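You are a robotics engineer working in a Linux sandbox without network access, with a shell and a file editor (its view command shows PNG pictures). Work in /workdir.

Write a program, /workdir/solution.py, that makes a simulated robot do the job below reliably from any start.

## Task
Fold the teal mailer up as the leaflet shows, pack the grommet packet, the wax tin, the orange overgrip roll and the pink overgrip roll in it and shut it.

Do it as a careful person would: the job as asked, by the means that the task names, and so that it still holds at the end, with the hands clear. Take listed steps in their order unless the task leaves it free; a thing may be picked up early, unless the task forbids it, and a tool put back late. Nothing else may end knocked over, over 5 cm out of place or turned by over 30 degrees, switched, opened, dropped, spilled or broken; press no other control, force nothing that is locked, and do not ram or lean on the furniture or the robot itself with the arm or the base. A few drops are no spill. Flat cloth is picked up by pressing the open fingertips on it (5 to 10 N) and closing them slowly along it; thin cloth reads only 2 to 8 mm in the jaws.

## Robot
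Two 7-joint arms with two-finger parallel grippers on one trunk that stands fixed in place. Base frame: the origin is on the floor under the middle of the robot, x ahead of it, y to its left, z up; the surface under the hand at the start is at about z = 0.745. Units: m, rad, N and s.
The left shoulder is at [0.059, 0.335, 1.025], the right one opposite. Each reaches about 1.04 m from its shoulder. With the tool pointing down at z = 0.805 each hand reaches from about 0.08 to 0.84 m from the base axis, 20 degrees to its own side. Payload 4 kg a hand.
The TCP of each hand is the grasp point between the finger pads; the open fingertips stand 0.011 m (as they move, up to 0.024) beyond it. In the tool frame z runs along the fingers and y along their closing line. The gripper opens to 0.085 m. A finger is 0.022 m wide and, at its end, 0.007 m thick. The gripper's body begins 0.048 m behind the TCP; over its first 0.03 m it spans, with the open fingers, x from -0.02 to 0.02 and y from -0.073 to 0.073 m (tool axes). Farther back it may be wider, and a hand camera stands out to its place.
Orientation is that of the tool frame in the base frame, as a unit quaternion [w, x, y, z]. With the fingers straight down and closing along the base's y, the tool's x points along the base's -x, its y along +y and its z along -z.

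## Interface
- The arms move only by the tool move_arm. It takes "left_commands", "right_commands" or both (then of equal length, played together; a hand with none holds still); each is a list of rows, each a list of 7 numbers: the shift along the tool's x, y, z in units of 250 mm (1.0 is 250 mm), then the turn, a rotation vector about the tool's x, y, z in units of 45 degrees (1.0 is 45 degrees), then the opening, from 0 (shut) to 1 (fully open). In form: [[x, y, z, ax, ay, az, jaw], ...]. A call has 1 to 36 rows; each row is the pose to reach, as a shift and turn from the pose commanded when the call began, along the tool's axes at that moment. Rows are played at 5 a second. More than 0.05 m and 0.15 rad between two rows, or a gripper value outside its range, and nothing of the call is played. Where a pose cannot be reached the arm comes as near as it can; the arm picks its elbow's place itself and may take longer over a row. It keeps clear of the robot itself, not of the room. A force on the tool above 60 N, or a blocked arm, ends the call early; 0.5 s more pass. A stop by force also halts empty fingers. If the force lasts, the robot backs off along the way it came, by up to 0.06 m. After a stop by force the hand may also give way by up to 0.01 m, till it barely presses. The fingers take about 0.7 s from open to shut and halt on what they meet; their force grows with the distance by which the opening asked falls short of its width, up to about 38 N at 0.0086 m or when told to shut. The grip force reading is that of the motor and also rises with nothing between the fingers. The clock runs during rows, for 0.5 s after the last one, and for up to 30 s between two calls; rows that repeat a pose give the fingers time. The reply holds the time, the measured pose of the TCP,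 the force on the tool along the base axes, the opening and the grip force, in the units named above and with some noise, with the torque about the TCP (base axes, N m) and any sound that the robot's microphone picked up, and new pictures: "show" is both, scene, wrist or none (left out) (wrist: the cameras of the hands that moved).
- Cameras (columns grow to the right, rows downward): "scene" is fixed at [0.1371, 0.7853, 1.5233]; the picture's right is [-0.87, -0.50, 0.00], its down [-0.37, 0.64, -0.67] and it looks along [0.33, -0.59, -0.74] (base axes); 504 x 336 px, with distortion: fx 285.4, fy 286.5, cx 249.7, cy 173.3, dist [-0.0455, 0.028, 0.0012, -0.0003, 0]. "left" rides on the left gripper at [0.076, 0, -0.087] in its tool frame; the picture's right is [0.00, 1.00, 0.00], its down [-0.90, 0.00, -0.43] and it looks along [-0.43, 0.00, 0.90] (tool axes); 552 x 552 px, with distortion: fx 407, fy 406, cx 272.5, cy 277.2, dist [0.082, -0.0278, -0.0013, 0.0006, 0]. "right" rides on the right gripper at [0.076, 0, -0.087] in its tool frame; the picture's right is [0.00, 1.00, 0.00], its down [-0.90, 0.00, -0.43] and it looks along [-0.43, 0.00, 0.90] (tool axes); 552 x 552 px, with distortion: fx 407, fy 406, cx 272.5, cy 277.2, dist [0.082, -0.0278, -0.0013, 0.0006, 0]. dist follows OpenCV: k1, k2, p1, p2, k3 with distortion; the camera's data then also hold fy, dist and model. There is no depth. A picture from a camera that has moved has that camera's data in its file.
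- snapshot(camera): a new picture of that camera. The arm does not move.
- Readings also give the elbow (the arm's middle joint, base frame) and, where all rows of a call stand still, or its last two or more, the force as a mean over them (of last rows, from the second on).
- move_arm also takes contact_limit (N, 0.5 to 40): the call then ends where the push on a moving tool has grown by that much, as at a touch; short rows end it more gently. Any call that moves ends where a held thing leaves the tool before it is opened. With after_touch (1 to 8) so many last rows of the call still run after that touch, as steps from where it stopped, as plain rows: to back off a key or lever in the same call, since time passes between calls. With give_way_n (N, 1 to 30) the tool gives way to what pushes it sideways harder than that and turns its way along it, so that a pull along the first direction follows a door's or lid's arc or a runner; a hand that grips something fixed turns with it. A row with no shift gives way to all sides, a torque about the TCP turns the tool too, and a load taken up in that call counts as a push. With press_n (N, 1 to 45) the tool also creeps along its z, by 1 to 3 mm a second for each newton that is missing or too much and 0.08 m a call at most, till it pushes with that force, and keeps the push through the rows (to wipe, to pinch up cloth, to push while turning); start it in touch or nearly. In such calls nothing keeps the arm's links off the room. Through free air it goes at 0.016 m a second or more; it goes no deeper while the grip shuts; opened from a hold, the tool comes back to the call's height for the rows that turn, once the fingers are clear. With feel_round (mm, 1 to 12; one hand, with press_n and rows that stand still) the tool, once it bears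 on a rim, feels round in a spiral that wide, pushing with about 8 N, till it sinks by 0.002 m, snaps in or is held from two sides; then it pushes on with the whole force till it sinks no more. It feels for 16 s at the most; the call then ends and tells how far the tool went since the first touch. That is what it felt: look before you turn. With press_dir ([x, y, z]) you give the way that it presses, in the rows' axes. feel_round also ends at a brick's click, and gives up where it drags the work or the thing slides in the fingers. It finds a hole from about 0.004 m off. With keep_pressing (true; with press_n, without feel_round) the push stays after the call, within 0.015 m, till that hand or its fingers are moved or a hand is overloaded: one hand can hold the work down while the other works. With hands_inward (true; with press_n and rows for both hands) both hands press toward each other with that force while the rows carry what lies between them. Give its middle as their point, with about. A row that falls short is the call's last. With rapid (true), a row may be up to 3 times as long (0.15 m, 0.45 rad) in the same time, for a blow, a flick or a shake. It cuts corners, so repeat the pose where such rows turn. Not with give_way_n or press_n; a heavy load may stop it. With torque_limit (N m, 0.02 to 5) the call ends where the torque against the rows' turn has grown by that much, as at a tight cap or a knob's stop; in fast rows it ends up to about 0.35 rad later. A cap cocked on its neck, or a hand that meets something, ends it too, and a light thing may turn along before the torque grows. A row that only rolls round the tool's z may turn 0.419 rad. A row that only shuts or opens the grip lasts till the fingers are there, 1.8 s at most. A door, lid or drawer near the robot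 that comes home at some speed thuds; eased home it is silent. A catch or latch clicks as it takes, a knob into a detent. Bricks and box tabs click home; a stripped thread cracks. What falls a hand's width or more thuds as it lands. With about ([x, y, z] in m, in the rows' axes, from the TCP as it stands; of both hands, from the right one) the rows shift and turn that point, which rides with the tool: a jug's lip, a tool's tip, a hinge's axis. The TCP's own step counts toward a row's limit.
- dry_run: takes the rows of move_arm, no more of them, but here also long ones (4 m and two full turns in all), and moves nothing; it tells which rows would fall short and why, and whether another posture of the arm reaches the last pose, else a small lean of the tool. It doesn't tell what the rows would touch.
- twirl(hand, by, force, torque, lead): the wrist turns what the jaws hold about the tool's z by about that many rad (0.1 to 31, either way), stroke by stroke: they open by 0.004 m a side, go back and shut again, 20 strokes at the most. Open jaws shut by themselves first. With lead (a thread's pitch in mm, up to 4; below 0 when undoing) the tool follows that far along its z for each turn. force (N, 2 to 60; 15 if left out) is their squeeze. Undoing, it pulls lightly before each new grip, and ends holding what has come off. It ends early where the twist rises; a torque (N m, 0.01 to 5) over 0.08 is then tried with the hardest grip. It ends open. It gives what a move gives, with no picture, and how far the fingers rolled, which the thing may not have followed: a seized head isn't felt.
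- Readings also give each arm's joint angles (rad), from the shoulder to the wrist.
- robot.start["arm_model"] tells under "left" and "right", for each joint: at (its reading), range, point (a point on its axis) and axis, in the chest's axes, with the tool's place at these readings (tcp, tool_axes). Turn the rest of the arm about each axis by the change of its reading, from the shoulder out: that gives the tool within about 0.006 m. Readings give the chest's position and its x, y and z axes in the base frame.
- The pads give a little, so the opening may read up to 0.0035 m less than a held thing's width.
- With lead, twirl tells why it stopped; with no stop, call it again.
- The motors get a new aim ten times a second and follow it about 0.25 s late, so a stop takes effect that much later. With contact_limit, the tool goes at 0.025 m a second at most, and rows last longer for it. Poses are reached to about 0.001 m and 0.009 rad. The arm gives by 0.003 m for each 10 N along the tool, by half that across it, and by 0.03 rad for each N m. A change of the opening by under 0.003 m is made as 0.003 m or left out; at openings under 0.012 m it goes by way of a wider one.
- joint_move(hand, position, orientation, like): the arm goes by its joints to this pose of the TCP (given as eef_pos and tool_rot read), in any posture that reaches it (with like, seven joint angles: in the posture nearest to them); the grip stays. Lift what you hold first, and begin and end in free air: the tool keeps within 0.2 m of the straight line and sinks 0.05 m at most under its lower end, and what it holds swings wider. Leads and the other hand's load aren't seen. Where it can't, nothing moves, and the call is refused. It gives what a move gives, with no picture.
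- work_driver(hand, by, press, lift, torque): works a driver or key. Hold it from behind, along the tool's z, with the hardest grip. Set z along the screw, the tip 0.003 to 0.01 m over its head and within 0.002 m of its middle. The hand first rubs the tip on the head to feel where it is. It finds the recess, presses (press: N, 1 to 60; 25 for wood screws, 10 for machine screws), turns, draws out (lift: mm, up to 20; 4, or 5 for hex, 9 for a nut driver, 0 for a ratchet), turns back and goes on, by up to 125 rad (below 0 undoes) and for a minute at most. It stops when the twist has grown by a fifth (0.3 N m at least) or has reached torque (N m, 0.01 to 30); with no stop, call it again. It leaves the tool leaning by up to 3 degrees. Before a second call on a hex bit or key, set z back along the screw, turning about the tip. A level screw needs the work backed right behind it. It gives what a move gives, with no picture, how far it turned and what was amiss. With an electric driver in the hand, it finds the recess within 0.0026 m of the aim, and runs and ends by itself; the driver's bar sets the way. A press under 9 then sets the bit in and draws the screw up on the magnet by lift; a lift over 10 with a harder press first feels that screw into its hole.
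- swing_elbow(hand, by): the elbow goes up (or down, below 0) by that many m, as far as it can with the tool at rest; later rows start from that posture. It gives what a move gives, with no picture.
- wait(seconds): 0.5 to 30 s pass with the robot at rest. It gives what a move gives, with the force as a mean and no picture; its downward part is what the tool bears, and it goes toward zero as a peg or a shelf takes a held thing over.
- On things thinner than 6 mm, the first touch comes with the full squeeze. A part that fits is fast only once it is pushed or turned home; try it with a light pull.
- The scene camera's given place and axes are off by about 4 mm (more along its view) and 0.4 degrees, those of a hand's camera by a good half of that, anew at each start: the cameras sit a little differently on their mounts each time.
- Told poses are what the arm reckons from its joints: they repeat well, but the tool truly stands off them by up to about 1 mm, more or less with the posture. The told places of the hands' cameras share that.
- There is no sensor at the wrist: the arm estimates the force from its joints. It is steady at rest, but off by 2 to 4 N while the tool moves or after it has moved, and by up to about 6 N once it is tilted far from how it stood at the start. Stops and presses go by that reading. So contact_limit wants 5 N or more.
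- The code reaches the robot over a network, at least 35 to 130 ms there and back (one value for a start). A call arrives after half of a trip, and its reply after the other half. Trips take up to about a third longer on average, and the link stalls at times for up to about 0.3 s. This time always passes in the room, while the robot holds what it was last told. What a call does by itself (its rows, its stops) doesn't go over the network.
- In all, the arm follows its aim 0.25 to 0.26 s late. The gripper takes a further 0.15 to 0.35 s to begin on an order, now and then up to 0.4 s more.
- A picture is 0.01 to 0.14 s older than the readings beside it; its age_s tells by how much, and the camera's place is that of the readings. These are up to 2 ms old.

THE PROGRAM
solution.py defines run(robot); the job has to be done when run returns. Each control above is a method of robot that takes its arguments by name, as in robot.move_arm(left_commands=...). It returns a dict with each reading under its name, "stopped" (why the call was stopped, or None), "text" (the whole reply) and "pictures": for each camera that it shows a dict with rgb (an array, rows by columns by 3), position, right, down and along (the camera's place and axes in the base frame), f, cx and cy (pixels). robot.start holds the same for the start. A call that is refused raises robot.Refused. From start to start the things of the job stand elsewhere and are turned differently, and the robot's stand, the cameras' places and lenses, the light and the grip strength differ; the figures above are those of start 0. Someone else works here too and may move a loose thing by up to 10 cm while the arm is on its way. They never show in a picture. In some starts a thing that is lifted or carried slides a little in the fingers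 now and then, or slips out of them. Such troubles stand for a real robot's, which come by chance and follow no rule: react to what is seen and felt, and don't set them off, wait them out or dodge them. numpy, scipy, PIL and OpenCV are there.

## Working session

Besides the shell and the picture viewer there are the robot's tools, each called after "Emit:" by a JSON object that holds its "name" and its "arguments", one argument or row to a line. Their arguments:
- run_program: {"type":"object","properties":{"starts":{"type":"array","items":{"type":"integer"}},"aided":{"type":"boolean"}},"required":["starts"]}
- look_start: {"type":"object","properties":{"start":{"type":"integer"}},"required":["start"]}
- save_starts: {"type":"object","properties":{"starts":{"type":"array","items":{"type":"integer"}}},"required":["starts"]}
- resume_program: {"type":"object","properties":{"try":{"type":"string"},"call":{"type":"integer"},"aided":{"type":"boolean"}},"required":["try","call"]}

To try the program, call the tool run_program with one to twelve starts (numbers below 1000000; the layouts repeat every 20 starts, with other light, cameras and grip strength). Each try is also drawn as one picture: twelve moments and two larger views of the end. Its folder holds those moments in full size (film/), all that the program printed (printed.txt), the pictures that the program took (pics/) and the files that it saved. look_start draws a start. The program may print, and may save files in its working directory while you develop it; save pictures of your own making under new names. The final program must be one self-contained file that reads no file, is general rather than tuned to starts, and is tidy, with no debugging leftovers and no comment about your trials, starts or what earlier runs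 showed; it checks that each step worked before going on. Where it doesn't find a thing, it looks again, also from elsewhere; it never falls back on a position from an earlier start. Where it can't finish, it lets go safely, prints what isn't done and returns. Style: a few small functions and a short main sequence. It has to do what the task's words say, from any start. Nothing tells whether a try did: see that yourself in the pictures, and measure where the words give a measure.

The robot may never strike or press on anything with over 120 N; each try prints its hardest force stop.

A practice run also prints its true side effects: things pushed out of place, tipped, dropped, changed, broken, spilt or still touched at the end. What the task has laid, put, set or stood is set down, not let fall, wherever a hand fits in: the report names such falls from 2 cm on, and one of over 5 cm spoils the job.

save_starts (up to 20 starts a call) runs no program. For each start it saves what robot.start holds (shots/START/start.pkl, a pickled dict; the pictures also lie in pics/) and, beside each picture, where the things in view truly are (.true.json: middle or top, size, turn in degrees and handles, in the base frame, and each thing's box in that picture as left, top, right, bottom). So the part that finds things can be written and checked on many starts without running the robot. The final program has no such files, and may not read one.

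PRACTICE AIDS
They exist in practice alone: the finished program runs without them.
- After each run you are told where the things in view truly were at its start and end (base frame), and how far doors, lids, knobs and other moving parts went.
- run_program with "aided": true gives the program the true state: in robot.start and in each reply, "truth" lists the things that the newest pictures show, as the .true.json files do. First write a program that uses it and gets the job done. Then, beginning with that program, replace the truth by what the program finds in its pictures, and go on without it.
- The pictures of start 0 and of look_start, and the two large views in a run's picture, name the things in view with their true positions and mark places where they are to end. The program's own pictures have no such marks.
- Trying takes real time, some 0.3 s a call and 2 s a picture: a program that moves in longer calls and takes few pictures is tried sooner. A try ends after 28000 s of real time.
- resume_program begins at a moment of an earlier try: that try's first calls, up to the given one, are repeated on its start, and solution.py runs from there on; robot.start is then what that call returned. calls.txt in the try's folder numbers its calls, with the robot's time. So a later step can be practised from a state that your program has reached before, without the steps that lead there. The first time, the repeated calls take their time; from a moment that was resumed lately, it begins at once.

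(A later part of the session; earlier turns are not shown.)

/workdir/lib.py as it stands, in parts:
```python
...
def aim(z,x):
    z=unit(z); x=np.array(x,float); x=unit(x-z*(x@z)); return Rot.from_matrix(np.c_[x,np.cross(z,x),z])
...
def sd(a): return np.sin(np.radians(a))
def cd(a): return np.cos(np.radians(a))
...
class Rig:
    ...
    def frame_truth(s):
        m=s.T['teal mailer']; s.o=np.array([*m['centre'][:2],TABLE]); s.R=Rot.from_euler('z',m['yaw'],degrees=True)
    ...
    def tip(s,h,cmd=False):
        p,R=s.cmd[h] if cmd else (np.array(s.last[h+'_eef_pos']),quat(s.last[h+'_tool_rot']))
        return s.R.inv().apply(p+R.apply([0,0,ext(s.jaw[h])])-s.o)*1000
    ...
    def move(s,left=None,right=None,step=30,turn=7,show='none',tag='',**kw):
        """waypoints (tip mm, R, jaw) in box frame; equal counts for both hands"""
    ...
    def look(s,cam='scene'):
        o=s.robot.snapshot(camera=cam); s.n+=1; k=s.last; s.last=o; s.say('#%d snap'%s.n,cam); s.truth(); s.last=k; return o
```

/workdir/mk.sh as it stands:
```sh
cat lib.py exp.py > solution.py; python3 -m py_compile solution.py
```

```bash
cd /workdir; d=$(ls -d runs/* | tail -1); cat $d/log.txt | cut -c1-300
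```

```text
   TRUE ([0.357, 0.196, 0.746], -90.0, 0) 
#1 over L[25.  -0.6 59.6] d[-0.  -0.6 -0.4] a0.1 F[0. 2. 2.] R[ 125.1 -149.8   60.2] d[0.1 0.2 0.2] a0.1 F[ 1.  0. -1.]
#2 near L[25.4 -0.2  8.7] d[ 0.4 -0.2 -0.3] a0.1 F[-0.  2.  2.] R[  24.9 -150.     7.9] d[-0.1 -0.  -0.1] a0.4 F[ 0. -2.  1.]
#3 hold L[25.9 -0.2  4.4] d[ 0.9 -0.2 -2.6] a0.7 F[-8. -0. 30.]
#4 up R[  26.1 -146.6    0.2] d[ 1.1 -0.6 -0.6] a0.2 F[-0. -0.  0.]
#5 touch edge R[  25.2 -139.9    0.4] d[ 0.2 -4.9 -0.4] a0.5 F[ 1. -6.  1.]
#6 load R[  25.3 -137.1    0.4] d[  0.3 -11.2   0.1] a1.2 F[  2. -13.   4.]
#7 arc 8 R[  25.5 -136.5    7. ] d[ 0.5 -9.3 -2. ] a1.0 F[ -0. -11.  -1.]
   TRUE ([0.361, 0.195, 0.746], -90.0, 0) F=6.0
#8 arc 14 R[  25.6 -135.6   13.3] d[ 0.6 -8.2 -2.1] a1.0 F[ -1. -10.  -2.]
   TRUE ([0.361, 0.195, 0.746], -90.0, 0) F=11.6
#9 arc 20 R[  25.5 -127.    21. ] d[ 0.5 -0.2 -0.7] a0.1 F[ 1. -1. -1.]
   TRUE ([0.361, 0.195, 0.746], -90.0, 0) 
#10 away R[  25.3 -149.8   24.9] d[ 0.3  0.2 -0.1] a0.1 F[ 2. -0. -0.]
#11 up R[  25.8 -146.6    0.1] d[ 0.8 -0.6 -0.7] a0.2 F[ 1. -1.  0.]
#12 touch edge R[  25.  -136.8    0.5] d[ 0.  -1.8 -0.3] a0.2 F[ 0. -4. -0.]
#13 load R[  25.  -128.     0.4] d[  0.  -11.2   0.1] a1.2 F[  2. -15.   2.]
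#14 arc 8 R[  25.1 -127.7    7.2] d[ 0.1 -8.7 -1.4] a1.1 F[  1. -13.  -2.]
   TRUE ([0.369, 0.194, 0.746], -90.0, 0) F=6.2 lO=0.6
#15 arc 14 R[  25.4 -126.7   12.5] d[ 0.4 -7.  -2.2] a0.9 F[  0. -10.  -3.]
   TRUE ([0.369, 0.194, 0.746], -90.0, 0) F=11.1 lO=0.6
#16 arc 20 R[  25.1 -119.9   20.6] d[ 0.1  0.  -0. ] a0.1 F[ 1. -2. -1.]
   TRUE ([0.369, 0.194, 0.746], -90.0, 0) lO=0.6
#17 away R[  25.5 -150.    25.4] d[0.5 0.  0.4] a0.1 F[ 0. -0. -1.]
```

```bash
cd /workdir; cat > exp.py <<'E'
def main(robot):
    r=Rig(robot); r.frame_truth()
    Rl=aim([0.3,0,-1],[0,-1,0])
    Rr=aim([0,0,-1],[0,-1,0])
    Y=-92; F=lambda:r.T['teal mailer right front ear']['now']
    r.move(left=[([-20,Y,60],Rl,0)],right=[([175,Y,60],Rr,0)],tag='over')
    r.move(left=[([-20,Y,9],Rl,0)],right=[([175,Y,8],Rr,0)],tag='near')
    r.move(left=[([-20,Y,7],Rl,0)]*6,press_n=30,keep_pressing=True,tag='hold')
    for pre in (4,7):
        r.move(right=[([173,Y,20],Rr,0),([173,Y,0.6],Rr,0)],step=8,tag='up')
        r.move(right=[([162,Y,0.6],Rr,0)],step=1,contact_limit=6,tag='touch edge')
        L=r.tip('right')[0]-7-100
        arc=lambda a,L,pre:([107+L*cd(a)-pre,Y,0.6+L*sd(a)],Rr,0)
        r.move(right=[arc(0,L,pre)]*3,tag='load')
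        for a1,a2 in ((0,10),(10,20),(20,30),(30,45)):
            r.move(right=[arc(a,L,pre) for a in np.linspace(a1,a2,5)]+[arc(a2,L,pre)]*2,step=3,tag='arc %d'%a2,show='scene')
            if F()<a2/3: break
        if F()>20: break
        r.move(right=[([175,Y,25],Rr,0)],step=5,tag='away')
    else: return
    r.move(right=[([190,Y,45],Rr,0)],step=5,tag='away',show='scene')
    Rt=aim([-0.6,0,-1],[0,-1,0])
    r.move(right=[([190,Y,7],Rt,0)],step=10,tag='tilt')
    for x,z in ((145,10),(120,35),(106,45),(90,45),(75,42),(65,32),(55,22)):
        r.move(right=[([x,Y,z],Rt,0)]*3,step=6,tag='push',show='scene')
        if x<130:
            r.move(right=[([160,Y,45],Rt,0)] if x>100 else [([100,Y,55],Rt,0),([160,Y,45],Rt,0)],step=8,tag='away',show='scene')
    robot.wait(seconds=20); r.look()
    robot.wait(seconds=30); r.look()
E
sh mk.sh
```

```text
(no output)
```

Emit:
{"name": "run_program", "arguments": {
  "starts": [16],
  "aided": true
}}

```text
start 16: the program ran to its end; ended at 4 s after 1 calls; force stops 0; side effects: none; picture: runs/011_start16/film.png
truly, at the start (base frame, m): teal mailer middle [0.357, 0.196, 0.746], turned -90.0 degrees; grommet packet middle [0.316, -0.123, 0.765], turned -3.0 degrees; teal mailer inside top [0.361, 0.196, 0.748], turned -90.0 degrees; wax tin middle [0.4, -0.133, 0.764], turned -7.0 degrees; orange overgrip roll middle [0.305, -0.222, 0.767], turned -7.0 degrees; pink overgrip roll middle [0.388, -0.232, 0.767], turned 13.0 degrees; teal mailer lid middle [0.552, 0.197, 0.746], turned to 0.0 degrees (shut 90.0, open 0.0); teal mailer back wall middle [0.455, 0.196, 0.746], turned to -0.0 degrees (shut 90.0, open 0.0); teal mailer right lid wing middle [0.554, 0.081, 0.746], turned to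 0.0 degrees (shut 90.0, open 0.0); teal mailer left lid wing middle [0.553, 0.312, 0.746], turned to 0.0 degrees (shut 90.0, open 0.0); teal mailer right back ear middle [0.454, 0.067, 0.746], turned to 0.0 degrees (shut 90.0, open 0.0); teal mailer tuck flap middle [0.644, 0.197, 0.746], turned to -0.0 degrees (shut 90.0, open 0.0); teal mailer left back ear middle [0.454, 0.326, 0.746], turned to 0.0 degrees (shut 90.0, open 0.0); order board middle [0.352, -0.175, 0.749], turned -7.0 degrees; mailer leaflet middle [0.794, 0.224, 0.878], turned -88.0 degrees; teal mailer right outer wall middle [0.358, 0.061, 0.746], turned to 0.0 degrees (shut 90.0, open 0.0)
truly, at the end (base frame, m): teal mailer middle [0.357, 0.196, 0.746], turned -90.0 degrees; grommet packet middle [0.316, -0.123, 0.765], turned -3.0 degrees; teal mailer inside top [0.361, 0.196, 0.748], turned -90.0 degrees; wax tin middle [0.4, -0.133, 0.764], turned -7.0 degrees; pink overgrip roll middle [0.388, -0.232, 0.767], turned 13.0 degrees; teal mailer front wall middle [0.259, 0.196, 0.746], turned to 0.0 degrees (shut 90.0, open 0.0); teal mailer right front ear middle [0.261, 0.066, 0.746], turned to -0.0 degrees (shut 90.0, open 0.0); teal mailer right wall top middle [0.358, 0.026, 0.746], turned to 0.0 degrees (shut 90.0, open 0.0); teal mailer right inner wall middle [0.358, -0.008, 0.746], turned to 0.0 degrees (shut 90.0, open 0.0); teal mailer right outer wall middle [0.358, 0.061, 0.746], turned to 0.0 degrees (shut 90.0, open 0.0); teal mailer left front ear middle [0.26, 0.326, 0.746], turned to -0.0 degrees (shut 90.0, open 0.0); teal mailer left outer wall middle [0.357, 0.331, 0.746], turned to 0.0 degrees (shut 90.0, open 0.0); teal mailer left wall top middle [0.357, 0.366,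 0.746], turned to 0.0 degrees (shut 90.0, open 0.0); teal mailer back wall middle [0.455, 0.196, 0.746], turned to -0.0 degrees (shut 90.0, open 0.0); teal mailer right back ear middle [0.454, 0.067, 0.746], turned to 0.0 degrees (shut 90.0, open 0.0); teal mailer left inner wall middle [0.357, 0.4, 0.746], turned to 0.0 degrees (shut 90.0, open 0.0)
truly, parts that move: teal mailer lid turns from 90 (shut) to 0 (open) degrees: 0 at the start, 0 to 0 on the way, 0 at the end; teal mailer back wall turns from 90 (shut) to 0 (open) degrees: -0 at the start, -0 to -0 on the way, -0 at the end; teal mailer right lid wing turns from 90 (shut) to 0 (open) degrees: 0 at the start, 0 to 0 on the way, 0 at the end; teal mailer left lid wing turns from 90 (shut) to 0 (open) degrees: 0 at the start, 0 to 0 on the way, 0 at the end; teal mailer right back ear turns from 90 (shut) to 0 (open) degrees: 0 at the start, 0 to 0 on the way, 0 at the end; teal mailer tuck flap turns from 90 (shut) to 0 (open) degrees: -0 at the start, -0 to -0 on the way, -0 at the end; teal mailer left back ear turns from 90 (shut) to 0 (open) degrees: 0 at the start, 0 to 0 on the way, 0 at the end; teal mailer right outer wall turns from 90 (shut) to 0 (open) degrees: 0 at the start, 0 to 0 on the way, 0 at the end
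STOP
```

```bash
cd /workdir; d=$(ls -d runs/* | tail -1); cat $d/log.txt | cut -c1-300
```

```text
   TRUE ([0.357, 0.196, 0.746], -90.0, 0) 
#1 over L[-19.3 -87.4  64.1] d[0.7 4.6 4.1] a0.2 F[-0.  1.  2.] R[174.8 -92.1  60.1] d[-0.2 -0.1  0.1] a0.2 F[ 1.  0. -1.] left hand out of reach, approached as far as the arm can: row 13 (row 13: joint 4 at its end (1 is at the shoulder); short by 0.007 m and 0.0 rad)
```

Emit:
{"name": "run_program", "arguments": {
  "starts": [11],
  "aided": true
}}

```text
start 11: the program ran to its end; ended at 116 s after 29 calls; force stops 0; side effects: ml box front is still touched; picture: runs/012_start11/film.png
truly, at the start (base frame, m): teal mailer middle [0.457, 0.202, 0.746], turned -92.0 degrees; grommet packet middle [0.446, -0.135, 0.765], turned 1.0 degrees; teal mailer inside top [0.461, 0.201, 0.748], turned -92.0 degrees; wax tin middle [0.529, -0.139, 0.764], turned -3.0 degrees; orange overgrip roll middle [0.441, -0.235, 0.767], turned -3.0 degrees; pink overgrip roll middle [0.525, -0.239, 0.767], turned 17.0 degrees; order board middle [0.485, -0.185, 0.749], turned -3.0 degrees; teal mailer back wall middle [0.555, 0.197, 0.746], turned to -0.0 degrees (shut 90.0, open 0.0); teal mailer left outer wall middle [0.462, 0.336, 0.746], turned to 0.0 degrees (shut 90.0, open 0.0); teal mailer left back ear middle [0.559, 0.327, 0.746], turned to 0.0 degrees (shut 90.0, open 0.0); teal mailer front wall middle [0.359, 0.206, 0.746], turned to 0.0 degrees (shut 90.0, open 0.0); teal mailer left wall top middle [0.464, 0.371, 0.746], turned to 0.0 degrees (shut 90.0, open 0.0); teal mailer lid middle [0.651, 0.193, 0.746], turned to 0.0 degrees (shut 90.0, open 0.0); teal mailer left front ear middle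 [0.365, 0.335, 0.746], turned to -0.0 degrees (shut 90.0, open 0.0); teal mailer right outer wall middle [0.451, 0.067, 0.746], turned to 0.0 degrees (shut 90.0, open 0.0); teal mailer right back ear middle [0.548, 0.068, 0.746], turned to 0.0 degrees (shut 90.0, open 0.0)
truly, at the end (base frame, m): teal mailer middle [0.458, 0.204, 0.747], turned -92.0 degrees; grommet packet middle [0.446, -0.135, 0.765], turned 1.0 degrees; teal mailer inside top [0.462, 0.204, 0.748], turned -92.0 degrees; wax tin middle [0.529, -0.139, 0.764], turned -3.0 degrees; orange overgrip roll middle [0.441, -0.235, 0.767], turned -3.0 degrees; pink overgrip roll middle [0.525, -0.239, 0.767], turned 17.0 degrees; teal mailer front wall middle [0.36, 0.208, 0.746], turned to 0.1 degrees (shut 90.0, open 0.0); teal mailer right front ear middle [0.356, 0.083, 0.763], turned to 34.0 degrees (shut 90.0, open 0.0); teal mailer left front ear middle [0.366, 0.337, 0.747], turned to 0.4 degrees (shut 90.0, open 0.0); teal mailer right wall top middle [0.451, 0.034, 0.747], turned to -0.0 degrees (shut 90.0, open 0.0); teal mailer right inner wall middle [0.449, 0.0, 0.747], turned to -0.0 degrees (shut 90.0, open 0.0); teal mailer right outer wall middle [0.452, 0.069, 0.747], turned to 0.2 degrees (shut 90.0, open 0.0); teal mailer left outer wall middle [0.463, 0.339, 0.747], turned to 0.3 degrees (shut 90.0, open 0.0); teal mailer left wall top middle [0.464, 0.373, 0.747], turned to -0.0 degrees (shut 90.0, open 0.0); teal mailer back wall middle [0.556, 0.2, 0.747], turned to -0.1 degrees (shut 90.0, open 0.0); teal mailer right back ear middle [0.549, 0.07, 0.747], turned to -0.0 degrees (shut 90.0, open 0.0)
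truly, parts that move: teal mailer back wall turns from 90 (shut) to 0 (open) degrees: -0 at the start, -0.1 to -0 on the way, -0.1 at the end; teal mailer left outer wall turns from 90 (shut) to 0 (open) degrees: 0 at the start, 0 to 0.3 on the way, 0.3 at the end; teal mailer left back ear turns from 90 (shut) to 0 (open) degrees: 0 at the start, 0 to 0 on the way, 0 at the end; teal mailer front wall turns from 90 (shut) to 0 (open) degrees: 0 at the start, 0 to 0.1 on the way, 0.1 at the end; teal mailer left wall top turns from 90 (shut) to 0 (open) degrees: 0 at the start, 0 to 0 on the way, -0 at the end; teal mailer lid turns from 90 (shut) to 0 (open) degrees: 0 at the start, 0 to 0 on the way, 0 at the end; teal mailer left front ear turns from 90 (shut) to 0 (open) degrees: -0 at the start, -0 to 0.5 on the way, 0.4 at the end; teal mailer right outer wall turns from 90 (shut) to 0 (open) degrees: 0 at the start, 0 to 0.3 on the way, 0.2 at the end
```

```bash
cd /workdir; d=$(ls -d runs/* | tail -1); cat $d/log.txt | cut -c1-300
```

```text
   TRUE ([0.457, 0.202, 0.746], -92.0, 0) 
#1 over L[-19.7 -92.5  60.1] d[ 0.3 -0.5  0.1] a0.1 F[ 0.  0. -2.] R[174.4 -92.2  59.7] d[-0.6 -0.2 -0.3] a0.2 F[-1. -1.  0.]
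#2 near L[-19.1 -92.7   9.2] d[ 0.9 -0.7  0.2] a0.1 F[-0. -0. -0.] R[175.3 -92.    8. ] d[ 0.3  0.  -0. ] a0.2 F[-1. -1.  1.]
#3 hold L[-19.1 -92.2   2.5] d[ 0.9 -0.2 -4.5] a0.5 F[-8. -3. 28.]
#4 up R[173.4 -92.3   1.1] d[ 0.4 -0.3  0.5] a0.2 F[-2. -0.  1.]
#5 touch edge R[168.3 -92.1   0.9] d[ 6.3 -0.1  0.3] a0.2 F[ 0. -1.  1.] stopped in row 10 (right hand): touch
#6 load R[167.8 -92.3   1.1] d[ 3.5 -0.3  0.5] a0.5 F[ 5. -1.  2.]
#7 arc 10 R[166.8 -92.3  10.9] d[ 3.4 -0.3 -0.4] a0.5 F[ 5. -1.  1.]
   TRUE ([0.457, 0.202, 0.747], -92.0, 0) rfe=9.3
#8 arc 20 R[163.9 -92.2  20.8] d[ 3.3 -0.2 -0.8] a0.5 F[ 6. -1.  2.]
   TRUE ([0.457, 0.202, 0.747], -92.0, 0) rfe=18.9
#9 arc 30 R[159.  -92.3  31.7] d[ 2.9 -0.3  0.4] a0.5 F[ 6. -0.  2.]
   TRUE ([0.457, 0.202, 0.747], -92.0, 0) rfe=29.8
#10 arc 45 R[148.  -92.2  45.9] d[ 1.6 -0.2  1.9] a0.4 F[ 6. -0.  5.]
   TRUE ([0.457, 0.202, 0.747], -92.0, 0) rfe=46.6
#11 away R[189.3 -92.3  44.7] d[-0.7 -0.3 -0.3] a0.4 F[-0. -1.  0.]
   TRUE ([0.457, 0.201, 0.747], -92.0, 0) rfe=19.6
#12 tilt R[189.6 -92.7   6.7] d[-0.4 -0.7 -0.3] a0.1 F[ 0. -2. -1.]
#13 push R[142.9 -94.3  10.5] d[-2.1 -2.3  0.5] a0.1 F[-0. -3. -2.]
   TRUE ([0.457, 0.205, 0.747], -92.0, 0) rfe=39.1
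#14 push R[120.1 -92.1  34.9] d[ 0.1 -0.1 -0.1] a0.2 F[-0. -3. -2.]
   TRUE ([0.457, 0.205, 0.747], -92.0, 0) rfe=71.2
#15 away R[160.3 -92.   45.1] d[0.3 0.  0.1] a0.2 F[-1. -1. -0.]
   TRUE ([0.457, 0.205, 0.747], -92.0, 0) rfe=34.1
#16 push R[106.  -92.2  44.9] d[-0.  -0.2 -0.1] a0.3 F[ 0. -1. -1.]
   TRUE ([0.457, 0.205, 0.747], -92.0, 0) rfe=34.1
#17 away R[159.9 -92.1  45.3] d[-0.1 -0.1  0.3] a0.2 F[-1. -2. -0.]
   TRUE ([0.458, 0.205, 0.747], -92.0, 0) rfe=34.1
#18 push R[ 90.  -92.2  44.9] d[-0.  -0.2 -0.1] a0.2 F[ 0. -2. -2.]
   TRUE ([0.458, 0.205, 0.747], -92.0, 0) rfe=34.1
#19 away R[159.7 -92.1  45.2] d[-0.3 -0.1  0.2] a0.2 F[-0. -1. -1.]
   TRUE ([0.458, 0.205, 0.747], -92.0, 0) rfe=34.1
#20 push R[ 75.  -91.8  42.2] d[0.  0.2 0.2] a0.2 F[-0. -1. -1.]
   TRUE ([0.458, 0.205, 0.747], -92.0, 0) rfe=34.1
#21 away R[160.2 -92.1  45. ] d[ 0.2 -0.1 -0. ] a0.2 F[-0. -1. -2.]
   TRUE ([0.458, 0.205, 0.747], -92.0, 0) rfe=34.1
#22 push R[ 64.4 -91.5  31.9] d[-0.6  0.5 -0.1] a0.2 F[-0. -1. -0.]
   TRUE ([0.458, 0.204, 0.747], -92.0, 0) rfe=34.1
#23 away R[160.1 -92.1  44.9] d[ 0.1 -0.1 -0.1] a0.2 F[-1. -1. -1.]
   TRUE ([0.458, 0.204, 0.747], -92.0, 0) rfe=34.1
#24 push R[ 54.3 -91.7  22.2] d[-0.7  0.3  0.2] a0.2 F[-1. -1. -1.]
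   TRUE ([0.458, 0.204, 0.747], -92.0, 0) rfe=34.1
#25 away R[159.9 -91.8  45.2] d[-0.1  0.2  0.2] a0.2 F[-1. -1. -2.]
   TRUE ([0.458, 0.204, 0.747], -92.0, 0) rfe=34.1
#26 snap scene
   TRUE ([0.458, 0.204, 0.747], -92.0, 0) rfe=34.1
#27 snap scene
   TRUE ([0.458, 0.204, 0.747], -92.0, 0) rfe=34.0
```

```bash
cd /workdir
cat > exp.py <<'E'
def main(robot):
    r=Rig(robot); r.frame_truth()
    Y=-92
    Rl=aim([0.3,0,-1],[0,-1,0])
    r.move(left=[([-20,Y,5],Rl,0)]*4,press_n=30,keep_pressing=True,tag='hold')
    def P(a,rad=45):
        t=np.clip((130-a)/100,0,0.6)
        return ([100+rad*cd(a)+7*sd(a),Y,1.5+rad*sd(a)-3*cd(a)],aim([-t,0,-1],[0,-1,0]),0)
    a0=20
    for a1 in (90,115,135,150,165,178):
        r.move(right=[P(a) for a in np.linspace(a0,a1,12)]+[P(a1)]*2,step=6,tag='push %d'%a1,show='scene')
        a0=0.59*(a1-13)-20
        r.move(right=[P(a) for a in np.linspace(a1,a0,12)],step=6,tag='back',show='scene')
E
sh mk.sh; grep -n . runs/012_start11/calls.txt | sed -n 11,16p
```

```text
11:11 22.5 s move_arm
12:12 24.3 s move_arm
13:13 26.9 s move_arm
14:14 29.1 s move_arm
15:15 30.9 s move_arm
16:16 33.7 s move_arm
```

Emit:
{"name": "resume_program", "arguments": {
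  "try": "012_start11",
  "call": 14,
  "aided": true
}}

```text
start 11: the program ran to its end; ended at 89 s after 13 calls; force stops 0; side effects: ml box front is still touched; picture: runs/013_start11/film.png
truly, at the start (base frame, m): teal mailer middle [0.457, 0.202, 0.746], turned -92.0 degrees; grommet packet middle [0.446, -0.135, 0.765], turned 1.0 degrees; teal mailer inside top [0.461, 0.201, 0.748], turned -92.0 degrees; wax tin middle [0.529, -0.139, 0.764], turned -3.0 degrees; orange overgrip roll middle [0.441, -0.235, 0.767], turned -3.0 degrees; pink overgrip roll middle [0.525, -0.239, 0.767], turned 17.0 degrees; order board middle [0.485, -0.185, 0.749], turned -3.0 degrees; teal mailer back wall middle [0.555, 0.197, 0.746], turned to -0.0 degrees (shut 90.0, open 0.0); teal mailer left outer wall middle [0.462, 0.336, 0.746], turned to 0.0 degrees (shut 90.0, open 0.0); teal mailer left back ear middle [0.559, 0.327, 0.746], turned to 0.0 degrees (shut 90.0, open 0.0); teal mailer front wall middle [0.359, 0.206, 0.746], turned to 0.0 degrees (shut 90.0, open 0.0); teal mailer left wall top middle [0.464, 0.371, 0.746], turned to 0.0 degrees (shut 90.0, open 0.0); teal mailer lid middle [0.651, 0.193, 0.746], turned to 0.0 degrees (shut 90.0, open 0.0); teal mailer left front ear middle [0.365, 0.335, 0.746], turned to -0.0 degrees (shut 90.0, open 0.0); teal mailer right outer wall middle [0.451, 0.067, 0.746], turned to 0.0 degrees (shut 90.0, open 0.0); teal mailer right back ear middle [0.548, 0.068, 0.746], turned to 0.0 degrees (shut 90.0, open 0.0)
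truly, at the end (base frame, m): teal mailer middle [0.458, 0.205, 0.747], turned -92.0 degrees; grommet packet middle [0.446, -0.135, 0.765], turned 1.0 degrees; teal mailer inside top [0.462, 0.205, 0.748], turned -92.0 degrees; wax tin middle [0.529, -0.139, 0.764], turned -3.0 degrees; orange overgrip roll middle [0.441, -0.235, 0.767], turned -3.0 degrees; teal mailer front wall middle [0.36, 0.209, 0.746], turned to 0.1 degrees (shut 90.0, open 0.0); teal mailer right front ear middle [0.357, 0.108, 0.776], turned to 88.9 degrees (shut 90.0, open 0.0); teal mailer left front ear middle [0.366, 0.339, 0.747], turned to 0.4 degrees (shut 90.0, open 0.0); teal mailer right outer wall middle [0.452, 0.07, 0.747], turned to 0.3 degrees (shut 90.0, open 0.0); teal mailer right wall top middle [0.451, 0.035, 0.747], turned to -0.0 degrees (shut 90.0, open 0.0); teal mailer right inner wall middle [0.449, 0.001, 0.747], turned to -0.0 degrees (shut 90.0, open 0.0); teal mailer left outer wall middle [0.463, 0.34, 0.747], turned to 0.3 degrees (shut 90.0, open 0.0); teal mailer left wall top middle [0.464, 0.375, 0.747], turned to -0.0 degrees (shut 90.0, open 0.0); teal mailer back wall middle [0.556, 0.201, 0.747], turned to -0.2 degrees (shut 90.0, open 0.0); teal mailer right back ear middle [0.549, 0.071, 0.747], turned to -0.0 degrees (shut 90.0, open 0.0); teal mailer left inner wall middle [0.466, 0.409, 0.747], turned to -0.0 degrees (shut 90.0, open 0.0)
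truly, parts that move: teal mailer back wall turns from 90 (shut) to 0 (open) degrees: -0 at the start, -0.2 to -0 on the way, -0.2 at the end; teal mailer left outer wall turns from 90 (shut) to 0 (open) degrees: 0 at the start, 0 to 0.3 on the way, 0.3 at the end; teal mailer left back ear turns from 90 (shut) to 0 (open) degrees: 0 at the start, 0 to 0 on the way, 0 at the end; teal mailer front wall turns from 90 (shut) to 0 (open) degrees: 0 at the start, 0 to 0.1 on the way, 0.1 at the end; teal mailer left wall top turns from 90 (shut) to 0 (open) degrees: 0 at the start, 0 to 0 on the way, -0 at the end; teal mailer lid turns from 90 (shut) to 0 (open) degrees: 0 at the start, 0 to 0 on the way, 0 at the end; teal mailer left front ear turns from 90 (shut) to 0 (open) degrees: -0 at the start, -0 to 0.5 on the way, 0.4 at the end; teal mailer right outer wall turns from 90 (shut) to 0 (open) degrees: 0 at the start, 0 to 0.3 on the way, 0.3 at the end
```

```bash
cd /workdir; d=$(ls -d runs/* | tail -1); cat $d/log.txt | cut -c1-300
```

```text
   TRUE ([0.457, 0.205, 0.747], -92.0, 0) rfe=71.2
#1 hold L[-16.8 -91.5   2.6] d[ 3.2  0.5 -2.4] a0.3 F[-6. -2. 29.]
#2 push 90 R[106.7 -91.7  45.7] d[-0.3  0.3 -0.8] a0.3 F[ 0. -1. -0.]
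   TRUE ([0.457, 0.205, 0.747], -92.0, 0) rfe=92.5
#3 back R[142.4 -92.3  18. ] d[-1.3 -0.3 -0.1] a0.3 F[-1. -0. -0.]
   TRUE ([0.457, 0.205, 0.747], -92.0, 0) rfe=46.6
#4 push 115 R[ 86.6 -92.   43.3] d[-0.8 -0.  -0.2] a0.3 F[-0. -1. -0.]
   TRUE ([0.457, 0.205, 0.747], -92.0, 0) rfe=116.6
#5 back R[138.1 -92.   28.1] d[-0.8 -0.  -0.1] a0.3 F[-0. -2. -0.]
   TRUE ([0.457, 0.205, 0.747], -92.0, 0) rfe=59.7
#6 push 135 R[ 72.4 -92.2  35.2] d[-0.7 -0.2 -0.3] a0.4 F[-0. -1. -0.]
   TRUE ([0.457, 0.205, 0.747], -92.0, 0) rfe=135.6
#7 back R[132.8 -92.4  35.1] d[-0.4 -0.4  0. ] a0.2 F[-1. -1. -2.]
   TRUE ([0.457, 0.205, 0.747], -92.0, 0) rfe=71.1
#8 push 150 R[ 65.1 -91.4  30.5] d[0.5 0.6 3.9] a1.4 F[ 8. -2. 10.]
   TRUE ([0.458, 0.205, 0.747], -92.0, 0) rfe=145.4
#9 back R[127.1 -91.7  38.3] d[-1.   0.3 -1.1] a0.1 F[ 0. -1. -2.]
   TRUE ([0.458, 0.205, 0.747], -92.0, 0) rfe=79.9
#10 push 165 R[ 59.3 -90.5  29.1] d[ 1.   1.5 13.1] a4.0 F[19. -4. 25.]
   TRUE ([0.458, 0.205, 0.747], -92.0, 0) rfe=150.1
#11 back R[121.4 -92.   42.3] d[-0.8  0.  -0.3] a0.1 F[-0. -2. -0.]
   TRUE ([0.458, 0.205, 0.747], -92.0, 0) rfe=85.5
#12 push 178 R[ 55.4 -90.2  27.2] d[ 0.2  1.8 21.1] a6.1 F[27. -5. 37.]
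   TRUE ([0.458, 0.205, 0.747], -92.0, 0) rfe=153.4
#13 back R[116.3 -91.2  44.5] d[-0.4  0.8 -0.2] a0.0 F[-1. -1. -1.]
   TRUE ([0.458, 0.205, 0.747], -92.0, 0) rfe=88.9
```

```bash
cd /workdir
cat > exp.py <<'E'
def main(robot):
    r=Rig(robot); r.frame_truth()
    Y=-92; F=lambda:r.T['teal mailer front wall']['now']
    Rl=aim([0.3,0,-1],[0,-1,0]); V=aim([0,0,-1],[0,-1,0])
    dn=lambda h:[float(v) for v in r.cmd[h][1].inv().apply([0,0,-1])]
    r.move(left=[([-20,Y,5],Rl,0)]*4,press_n=30,keep_pressing=True,tag='hold')
    r.move(right=[([125,Y,80],V,0),([85,Y,80],V,0),([85,Y,45],V,0)],step=10,tag='over')
    P=lambda a:([100+45*cd(a)-9*sd(a),Y,1.5+45*sd(a)+2*cd(a)],V,0)
    r.move(right=[P(a) for a in np.linspace(90,0,12)],step=6,tag='flat',show='scene')
    r.move(right=[([145,Y,20],V,0),([130,Y,75],V,0)],step=6,tag='up',show='scene')
    X=25
    r.move(left=[([-20,Y,80],Rl,0),([X,30,80],Rl,0),([X,30,9],Rl,0)],tag='over')
    r.move(left=[([X,30,6],Rl,0)]*6,press_n=45,press_dir=dn('left'),keep_pressing=True,tag='hold')
    Rr=aim([0,0.08,-1],[1,0,0])
    def G(y,z): # inner pad corner of outer finger at (y,z)
        return (np.array([X,y,z])+0.85*42.5*np.array([0,0.997,0.08]),Rr,0.85)
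    r.move(right=[([X+100,-150,90],V,0),G(-140,30)],tag='over')
    for pre in (5,9):
        r.move(right=[G(-137,20),G(-137,1.0)],step=8,tag='down')
        r.move(right=[G(-123,1.0)],step=1,contact_limit=6,tag='touch edge')
        L=-(r.tip('right')[1]-0.85*42.5*0.997)-66.5
        arc=lambda a:G(-66.5-L*cd(a)+pre,1+L*sd(a))
        r.move(right=[arc(0)]*3,tag='load')
        for a1,a2 in ((0,10),(10,20),(20,30),(30,45)):
            r.move(right=[arc(a) for a in np.linspace(a1,a2,5)]+[arc(a2)]*2,step=3,tag='arc %d'%a2,show='scene')
            if F()<a2/3: break
        if F()>20: break
        r.move(right=[G(-140,25)],step=5,tag='away')
E
sh mk.sh
```

```text
(no output)
```

Emit:
{"name": "resume_program", "arguments": {
  "try": "013_start11",
  "call": 21,
  "aided": true
}}

```text
start 11: the program ran to its end; ended at 105 s after 20 calls; force stops 0; side effects: ml box is still touched; ml box front is still touched; picture: runs/014_start11/film.png
truly, at the start (base frame, m): teal mailer middle [0.457, 0.202, 0.746], turned -92.0 degrees; grommet packet middle [0.446, -0.135, 0.765], turned 1.0 degrees; teal mailer inside top [0.461, 0.201, 0.748], turned -92.0 degrees; wax tin middle [0.529, -0.139, 0.764], turned -3.0 degrees; orange overgrip roll middle [0.441, -0.235, 0.767], turned -3.0 degrees; pink overgrip roll middle [0.525, -0.239, 0.767], turned 17.0 degrees; order board middle [0.485, -0.185, 0.749], turned -3.0 degrees; teal mailer back wall middle [0.555, 0.197, 0.746], turned to -0.0 degrees (shut 90.0, open 0.0); teal mailer left outer wall middle [0.462, 0.336, 0.746], turned to 0.0 degrees (shut 90.0, open 0.0); teal mailer left back ear middle [0.559, 0.327, 0.746], turned to 0.0 degrees (shut 90.0, open 0.0);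 teal mailer front wall middle [0.359, 0.206, 0.746], turned to 0.0 degrees (shut 90.0, open 0.0); teal mailer left wall top middle [0.464, 0.371, 0.746], turned to 0.0 degrees (shut 90.0, open 0.0); teal mailer lid middle [0.651, 0.193, 0.746], turned to 0.0 degrees (shut 90.0, open 0.0); teal mailer left front ear middle [0.365, 0.335, 0.746], turned to -0.0 degrees (shut 90.0, open 0.0); teal mailer right outer wall middle [0.451, 0.067, 0.746], turned to 0.0 degrees (shut 90.0, open 0.0); teal mailer right back ear middle [0.548, 0.068, 0.746], turned to 0.0 degrees (shut 90.0, open 0.0)
truly, at the end (base frame, m): teal mailer middle [0.459, 0.205, 0.746], turned -92.0 degrees; grommet packet middle [0.446, -0.135, 0.765], turned 1.0 degrees; teal mailer inside top [0.463, 0.204, 0.748], turned -92.0 degrees; pink overgrip roll middle [0.525, -0.239, 0.767], turned 17.0 degrees; teal mailer front wall middle [0.37, 0.208, 0.769], turned to 45.2 degrees (shut 90.0, open 0.0); teal mailer back wall middle [0.557, 0.201, 0.746], turned to 0.0 degrees (shut 90.0, open 0.0); teal mailer right front ear middle [0.375, 0.081, 0.777], turned to 25.2 degrees (shut 90.0, open 0.0); teal mailer right outer wall middle [0.453, 0.07, 0.747], turned to 0.2 degrees (shut 90.0, open 0.0); teal mailer right back ear middle [0.55, 0.071, 0.747], turned to 0.0 degrees (shut 90.0, open 0.0); teal mailer left outer wall middle [0.464, 0.34, 0.747], turned to 0.3 degrees (shut 90.0, open 0.0); teal mailer right wall top middle [0.452, 0.035, 0.747], turned to -0.0 degrees (shut 90.0, open 0.0); teal mailer left front ear middle [0.376, 0.338, 0.768], turned to 0.4 degrees (shut 90.0, open 0.0); teal mailer lid middle [0.653, 0.197, 0.747], turned to -0.0 degrees (shut 90.0, open 0.0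); teal mailer left wall top middle [0.465, 0.374, 0.747], turned to -0.0 degrees (shut 90.0, open 0.0); teal mailer right inner wall middle [0.45, 0.001, 0.747], turned to -0.0 degrees (shut 90.0, open 0.0); teal mailer right lid wing middle [0.65, 0.081, 0.747], turned to 0.0 degrees (shut 90.0, open 0.0)
truly, parts that move: teal mailer back wall turns from 90 (shut) to 0 (open) degrees: -0 at the start, -0.1 to -0 on the way, 0 at the end; teal mailer left outer wall turns from 90 (shut) to 0 (open) degrees: 0 at the start, 0 to 0.3 on the way, 0.3 at the end; teal mailer left back ear turns from 90 (shut) to 0 (open) degrees: 0 at the start, 0 to 0 on the way, 0 at the end; teal mailer front wall turns from 90 (shut) to 0 (open) degrees: 0 at the start, 0 to 45.2 on the way, 45.2 at the end; teal mailer left wall top turns from 90 (shut) to 0 (open) degrees: 0 at the start, 0 to 0 on the way, -0 at the end; teal mailer lid turns from 90 (shut) to 0 (open) degrees: 0 at the start, 0 to 0.1 on the way, -0 at the end; teal mailer left front ear turns from 90 (shut) to 0 (open) degrees: -0 at the start, -0 to 0.5 on the way, 0.4 at the end; teal mailer right outer wall turns from 90 (shut) to 0 (open) degrees: 0 at the start, 0 to 0.3 on the way, 0.2 at the end
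```

```bash
cd /workdir; d=$(ls -d runs/* | tail -1); cat $d/log.txt | cut -c1-300; head -3 runs/013_start11/calls.txt; tail -2 runs/013_start11/calls.txt
```

```text
   TRUE ([0.457, 0.205, 0.747], -92.0, 0) rfe=71.1
#1 hold L[-16.4 -91.5   2.5] d[ 3.6  0.5 -2.5] a0.4 F[-1. -2. 31.]
#2 over R[ 85.3 -91.9  44.5] d[ 0.3  0.1 -0.5] a0.2 F[-1. -0.  1.]
#3 flat R[144.9 -91.7   3.6] d[-0.1  0.3  0.1] a0.2 F[-1. -2.  2.]
   TRUE ([0.457, 0.205, 0.747], -92.0, 0) 
#4 up R[129.9 -91.9  74.5] d[-0.1  0.1 -0.5] a0.2 F[ 1. -0. -1.]
   TRUE ([0.458, 0.205, 0.747], -92.0, 0) rfe=24.9
#5 over L[23.9 28.   3.1] d[-1.1 -2.  -5.9] a0.5 F[-3. -2. 12.]
#6 hold L[23.9 28.1  2.6] d[-1.1 -1.9 -3.4] a0.2 F[ -7. -10.  45.]
#7 over R[  24.7 -103.4   32. ] d[-0.3  0.6 -0.9] a0.2 F[-1. -1. -0.]
#8 down R[  24.7 -100.6    3.4] d[-0.3  0.4 -0.5] a0.2 F[-0. -2.  2.]
#9 touch edge R[ 24.5 -92.    3.2] d[-0.5 -5.1 -0.7] a0.7 F[ 1. -3.  1.] stopped in row 14 (right hand): touch
#10 load R[ 24.1 -91.3   3.8] d[-0.9 -4.2 -0.1] a0.5 F[ 0. -8.  0.]
#11 arc 10 R[ 24.2 -90.4  13. ] d[-0.8 -4.3 -1.5] a0.5 F[-0. -8. -1.]
   TRUE ([0.457, 0.205, 0.746], -92.0, 0) F=8.4 rfe=24.9
#12 arc 20 R[ 25.4 -82.9  24.5] d[ 0.4  0.4 -0.4] a0.9 F[-0. -0.  0.]
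   TRUE ([0.458, 0.205, 0.746], -92.0, 0) rfe=25.1
#13 away R[  25.1 -103.9   27.5] d[ 0.1  0.1 -0.3] a0.9 F[-1. -1.  0.]
#14 down R[  24.9 -100.     4.4] d[-0.1  1.   0.5] a0.8 F[-1.  1.  2.]
#15 touch edge R[ 24.9 -91.6   4. ] d[-0.1 -4.6  0.1] a0.6 F[ 0. -3.  2.] stopped in row 14 (right hand): touch
#16 load R[ 24.7 -90.2   2.8] d[-0.3 -7.7 -1.1] a0.9 F[  1. -11.   2.]
#17 arc 10 R[ 24.6 -89.5  11.6] d[-0.4 -7.9 -2.9] a0.8 F[  1. -11.  -1.]
   TRUE ([0.458, 0.205, 0.746], -92.0, 0) F=7.8 rfe=25.1
#18 arc 20 R[ 24.6 -86.7  21.8] d[-0.4 -7.8 -3. ] a0.8 F[  1. -12.  -1.]
   TRUE ([0.458, 0.205, 0.746], -92.0, 0) F=17.8 rfe=25.1
#19 arc 30 R[ 24.9 -81.9  32.7] d[-0.1 -7.5 -1.7] a0.8 F[  1. -12.   0.]
   TRUE ([0.458, 0.205, 0.746], -92.0, 0) F=28.4 rfe=25.1
#20 arc 45 R[ 24.3 -70.4  47.5] d[-0.7 -5.7  0.4] a0.8 F[  3. -10.   5.]
   TRUE ([0.459, 0.205, 0.746], -92.0, 0) F=45.2 rfe=25.2
1 3.1 s move_arm
2 4.1 s move_arm
3 5.9 s move_arm
26 83.5 s move_arm
27 88.7 s move_arm
```

```bash
cd /workdir
cat > vis.py <<'E'
import json,numpy as np,cv2
from PIL import Image
def load(p):
    c=json.load(open(p+'.json')); c['rgb']=np.array(Image.open(p+'.png').convert('RGB')); return c
def proj(c,P):
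    d=np.asarray(P,float)-c['position']; z=d@np.array(c['along']); x=d@np.array(c['right'])/z; y=d@np.array(c['down'])/z
    k1,k2,p1,p2,k3=c['dist']; r=x*x+y*y; g=1+k1*r+k2*r*r+k3*r**3
    u=c['f']*(x*g+2*p1*x*y+p2*(r+2*x*x))+c['cx']; v=c['fy']*(y*g+p1*(r+2*y*y)+2*p2*x*y)+c['cy']
    bad=(z<=0)|(r>1.6); return np.stack([np.where(bad,-99,u),np.where(bad,-99,v)],-1)
def ortho(c,o,yaw,xr,yr,res,z=0.748):
    X,Y=np.meshgrid(np.arange(xr[0],xr[1],res),np.arange(yr[1],yr[0],-res)); a=np.radians(yaw)
    P=np.stack([o[0]+(X*np.cos(a)-Y*np.sin(a))/1000,o[1]+(X*np.sin(a)+Y*np.cos(a))/1000,0*X+z],-1)
    uv=proj(c,P).astype(np.float32); return cv2.remap(c['rgb'],uv[...,0],uv[...,1],cv2.INTER_CUBIC)
E
python3 - <<'E'
from vis import *
ims=[]
for i in range(20):
    c=load(f'shots/{i}/pics/000_scene'); im=ortho(c,[0,0],-90,(-750,450),(50,1000),4,0.745).copy()
    for x in range(200,1000,100): cv2.line(im,(0,(1000-x)//4),(6,(1000-x)//4),(255,255,0))
    cv2.line(im,(750//4,0),(750//4,240),(255,255,0)); cv2.putText(im,str(i),(5,20),0,0.6,(255,255,255))
    ims.append(im)
Image.fromarray(np.vstack([np.hstack(ims[i*5:i*5+5]) for i in range(4)])).save('v/a.png')
c=load('runs/002_start0/pics/001_left'); im=ortho(c,[0.356,0.292],-71.2,(-250,250),(-140,330),0.4).copy()
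for x in range(-250,250,50): cv2.line(im,(int((x+250)/.4),0),(int((x+250)/.4),12),(255,255,0))
Image.fromarray(im).save('v/b.png')
E
```

```text
(no output)
```

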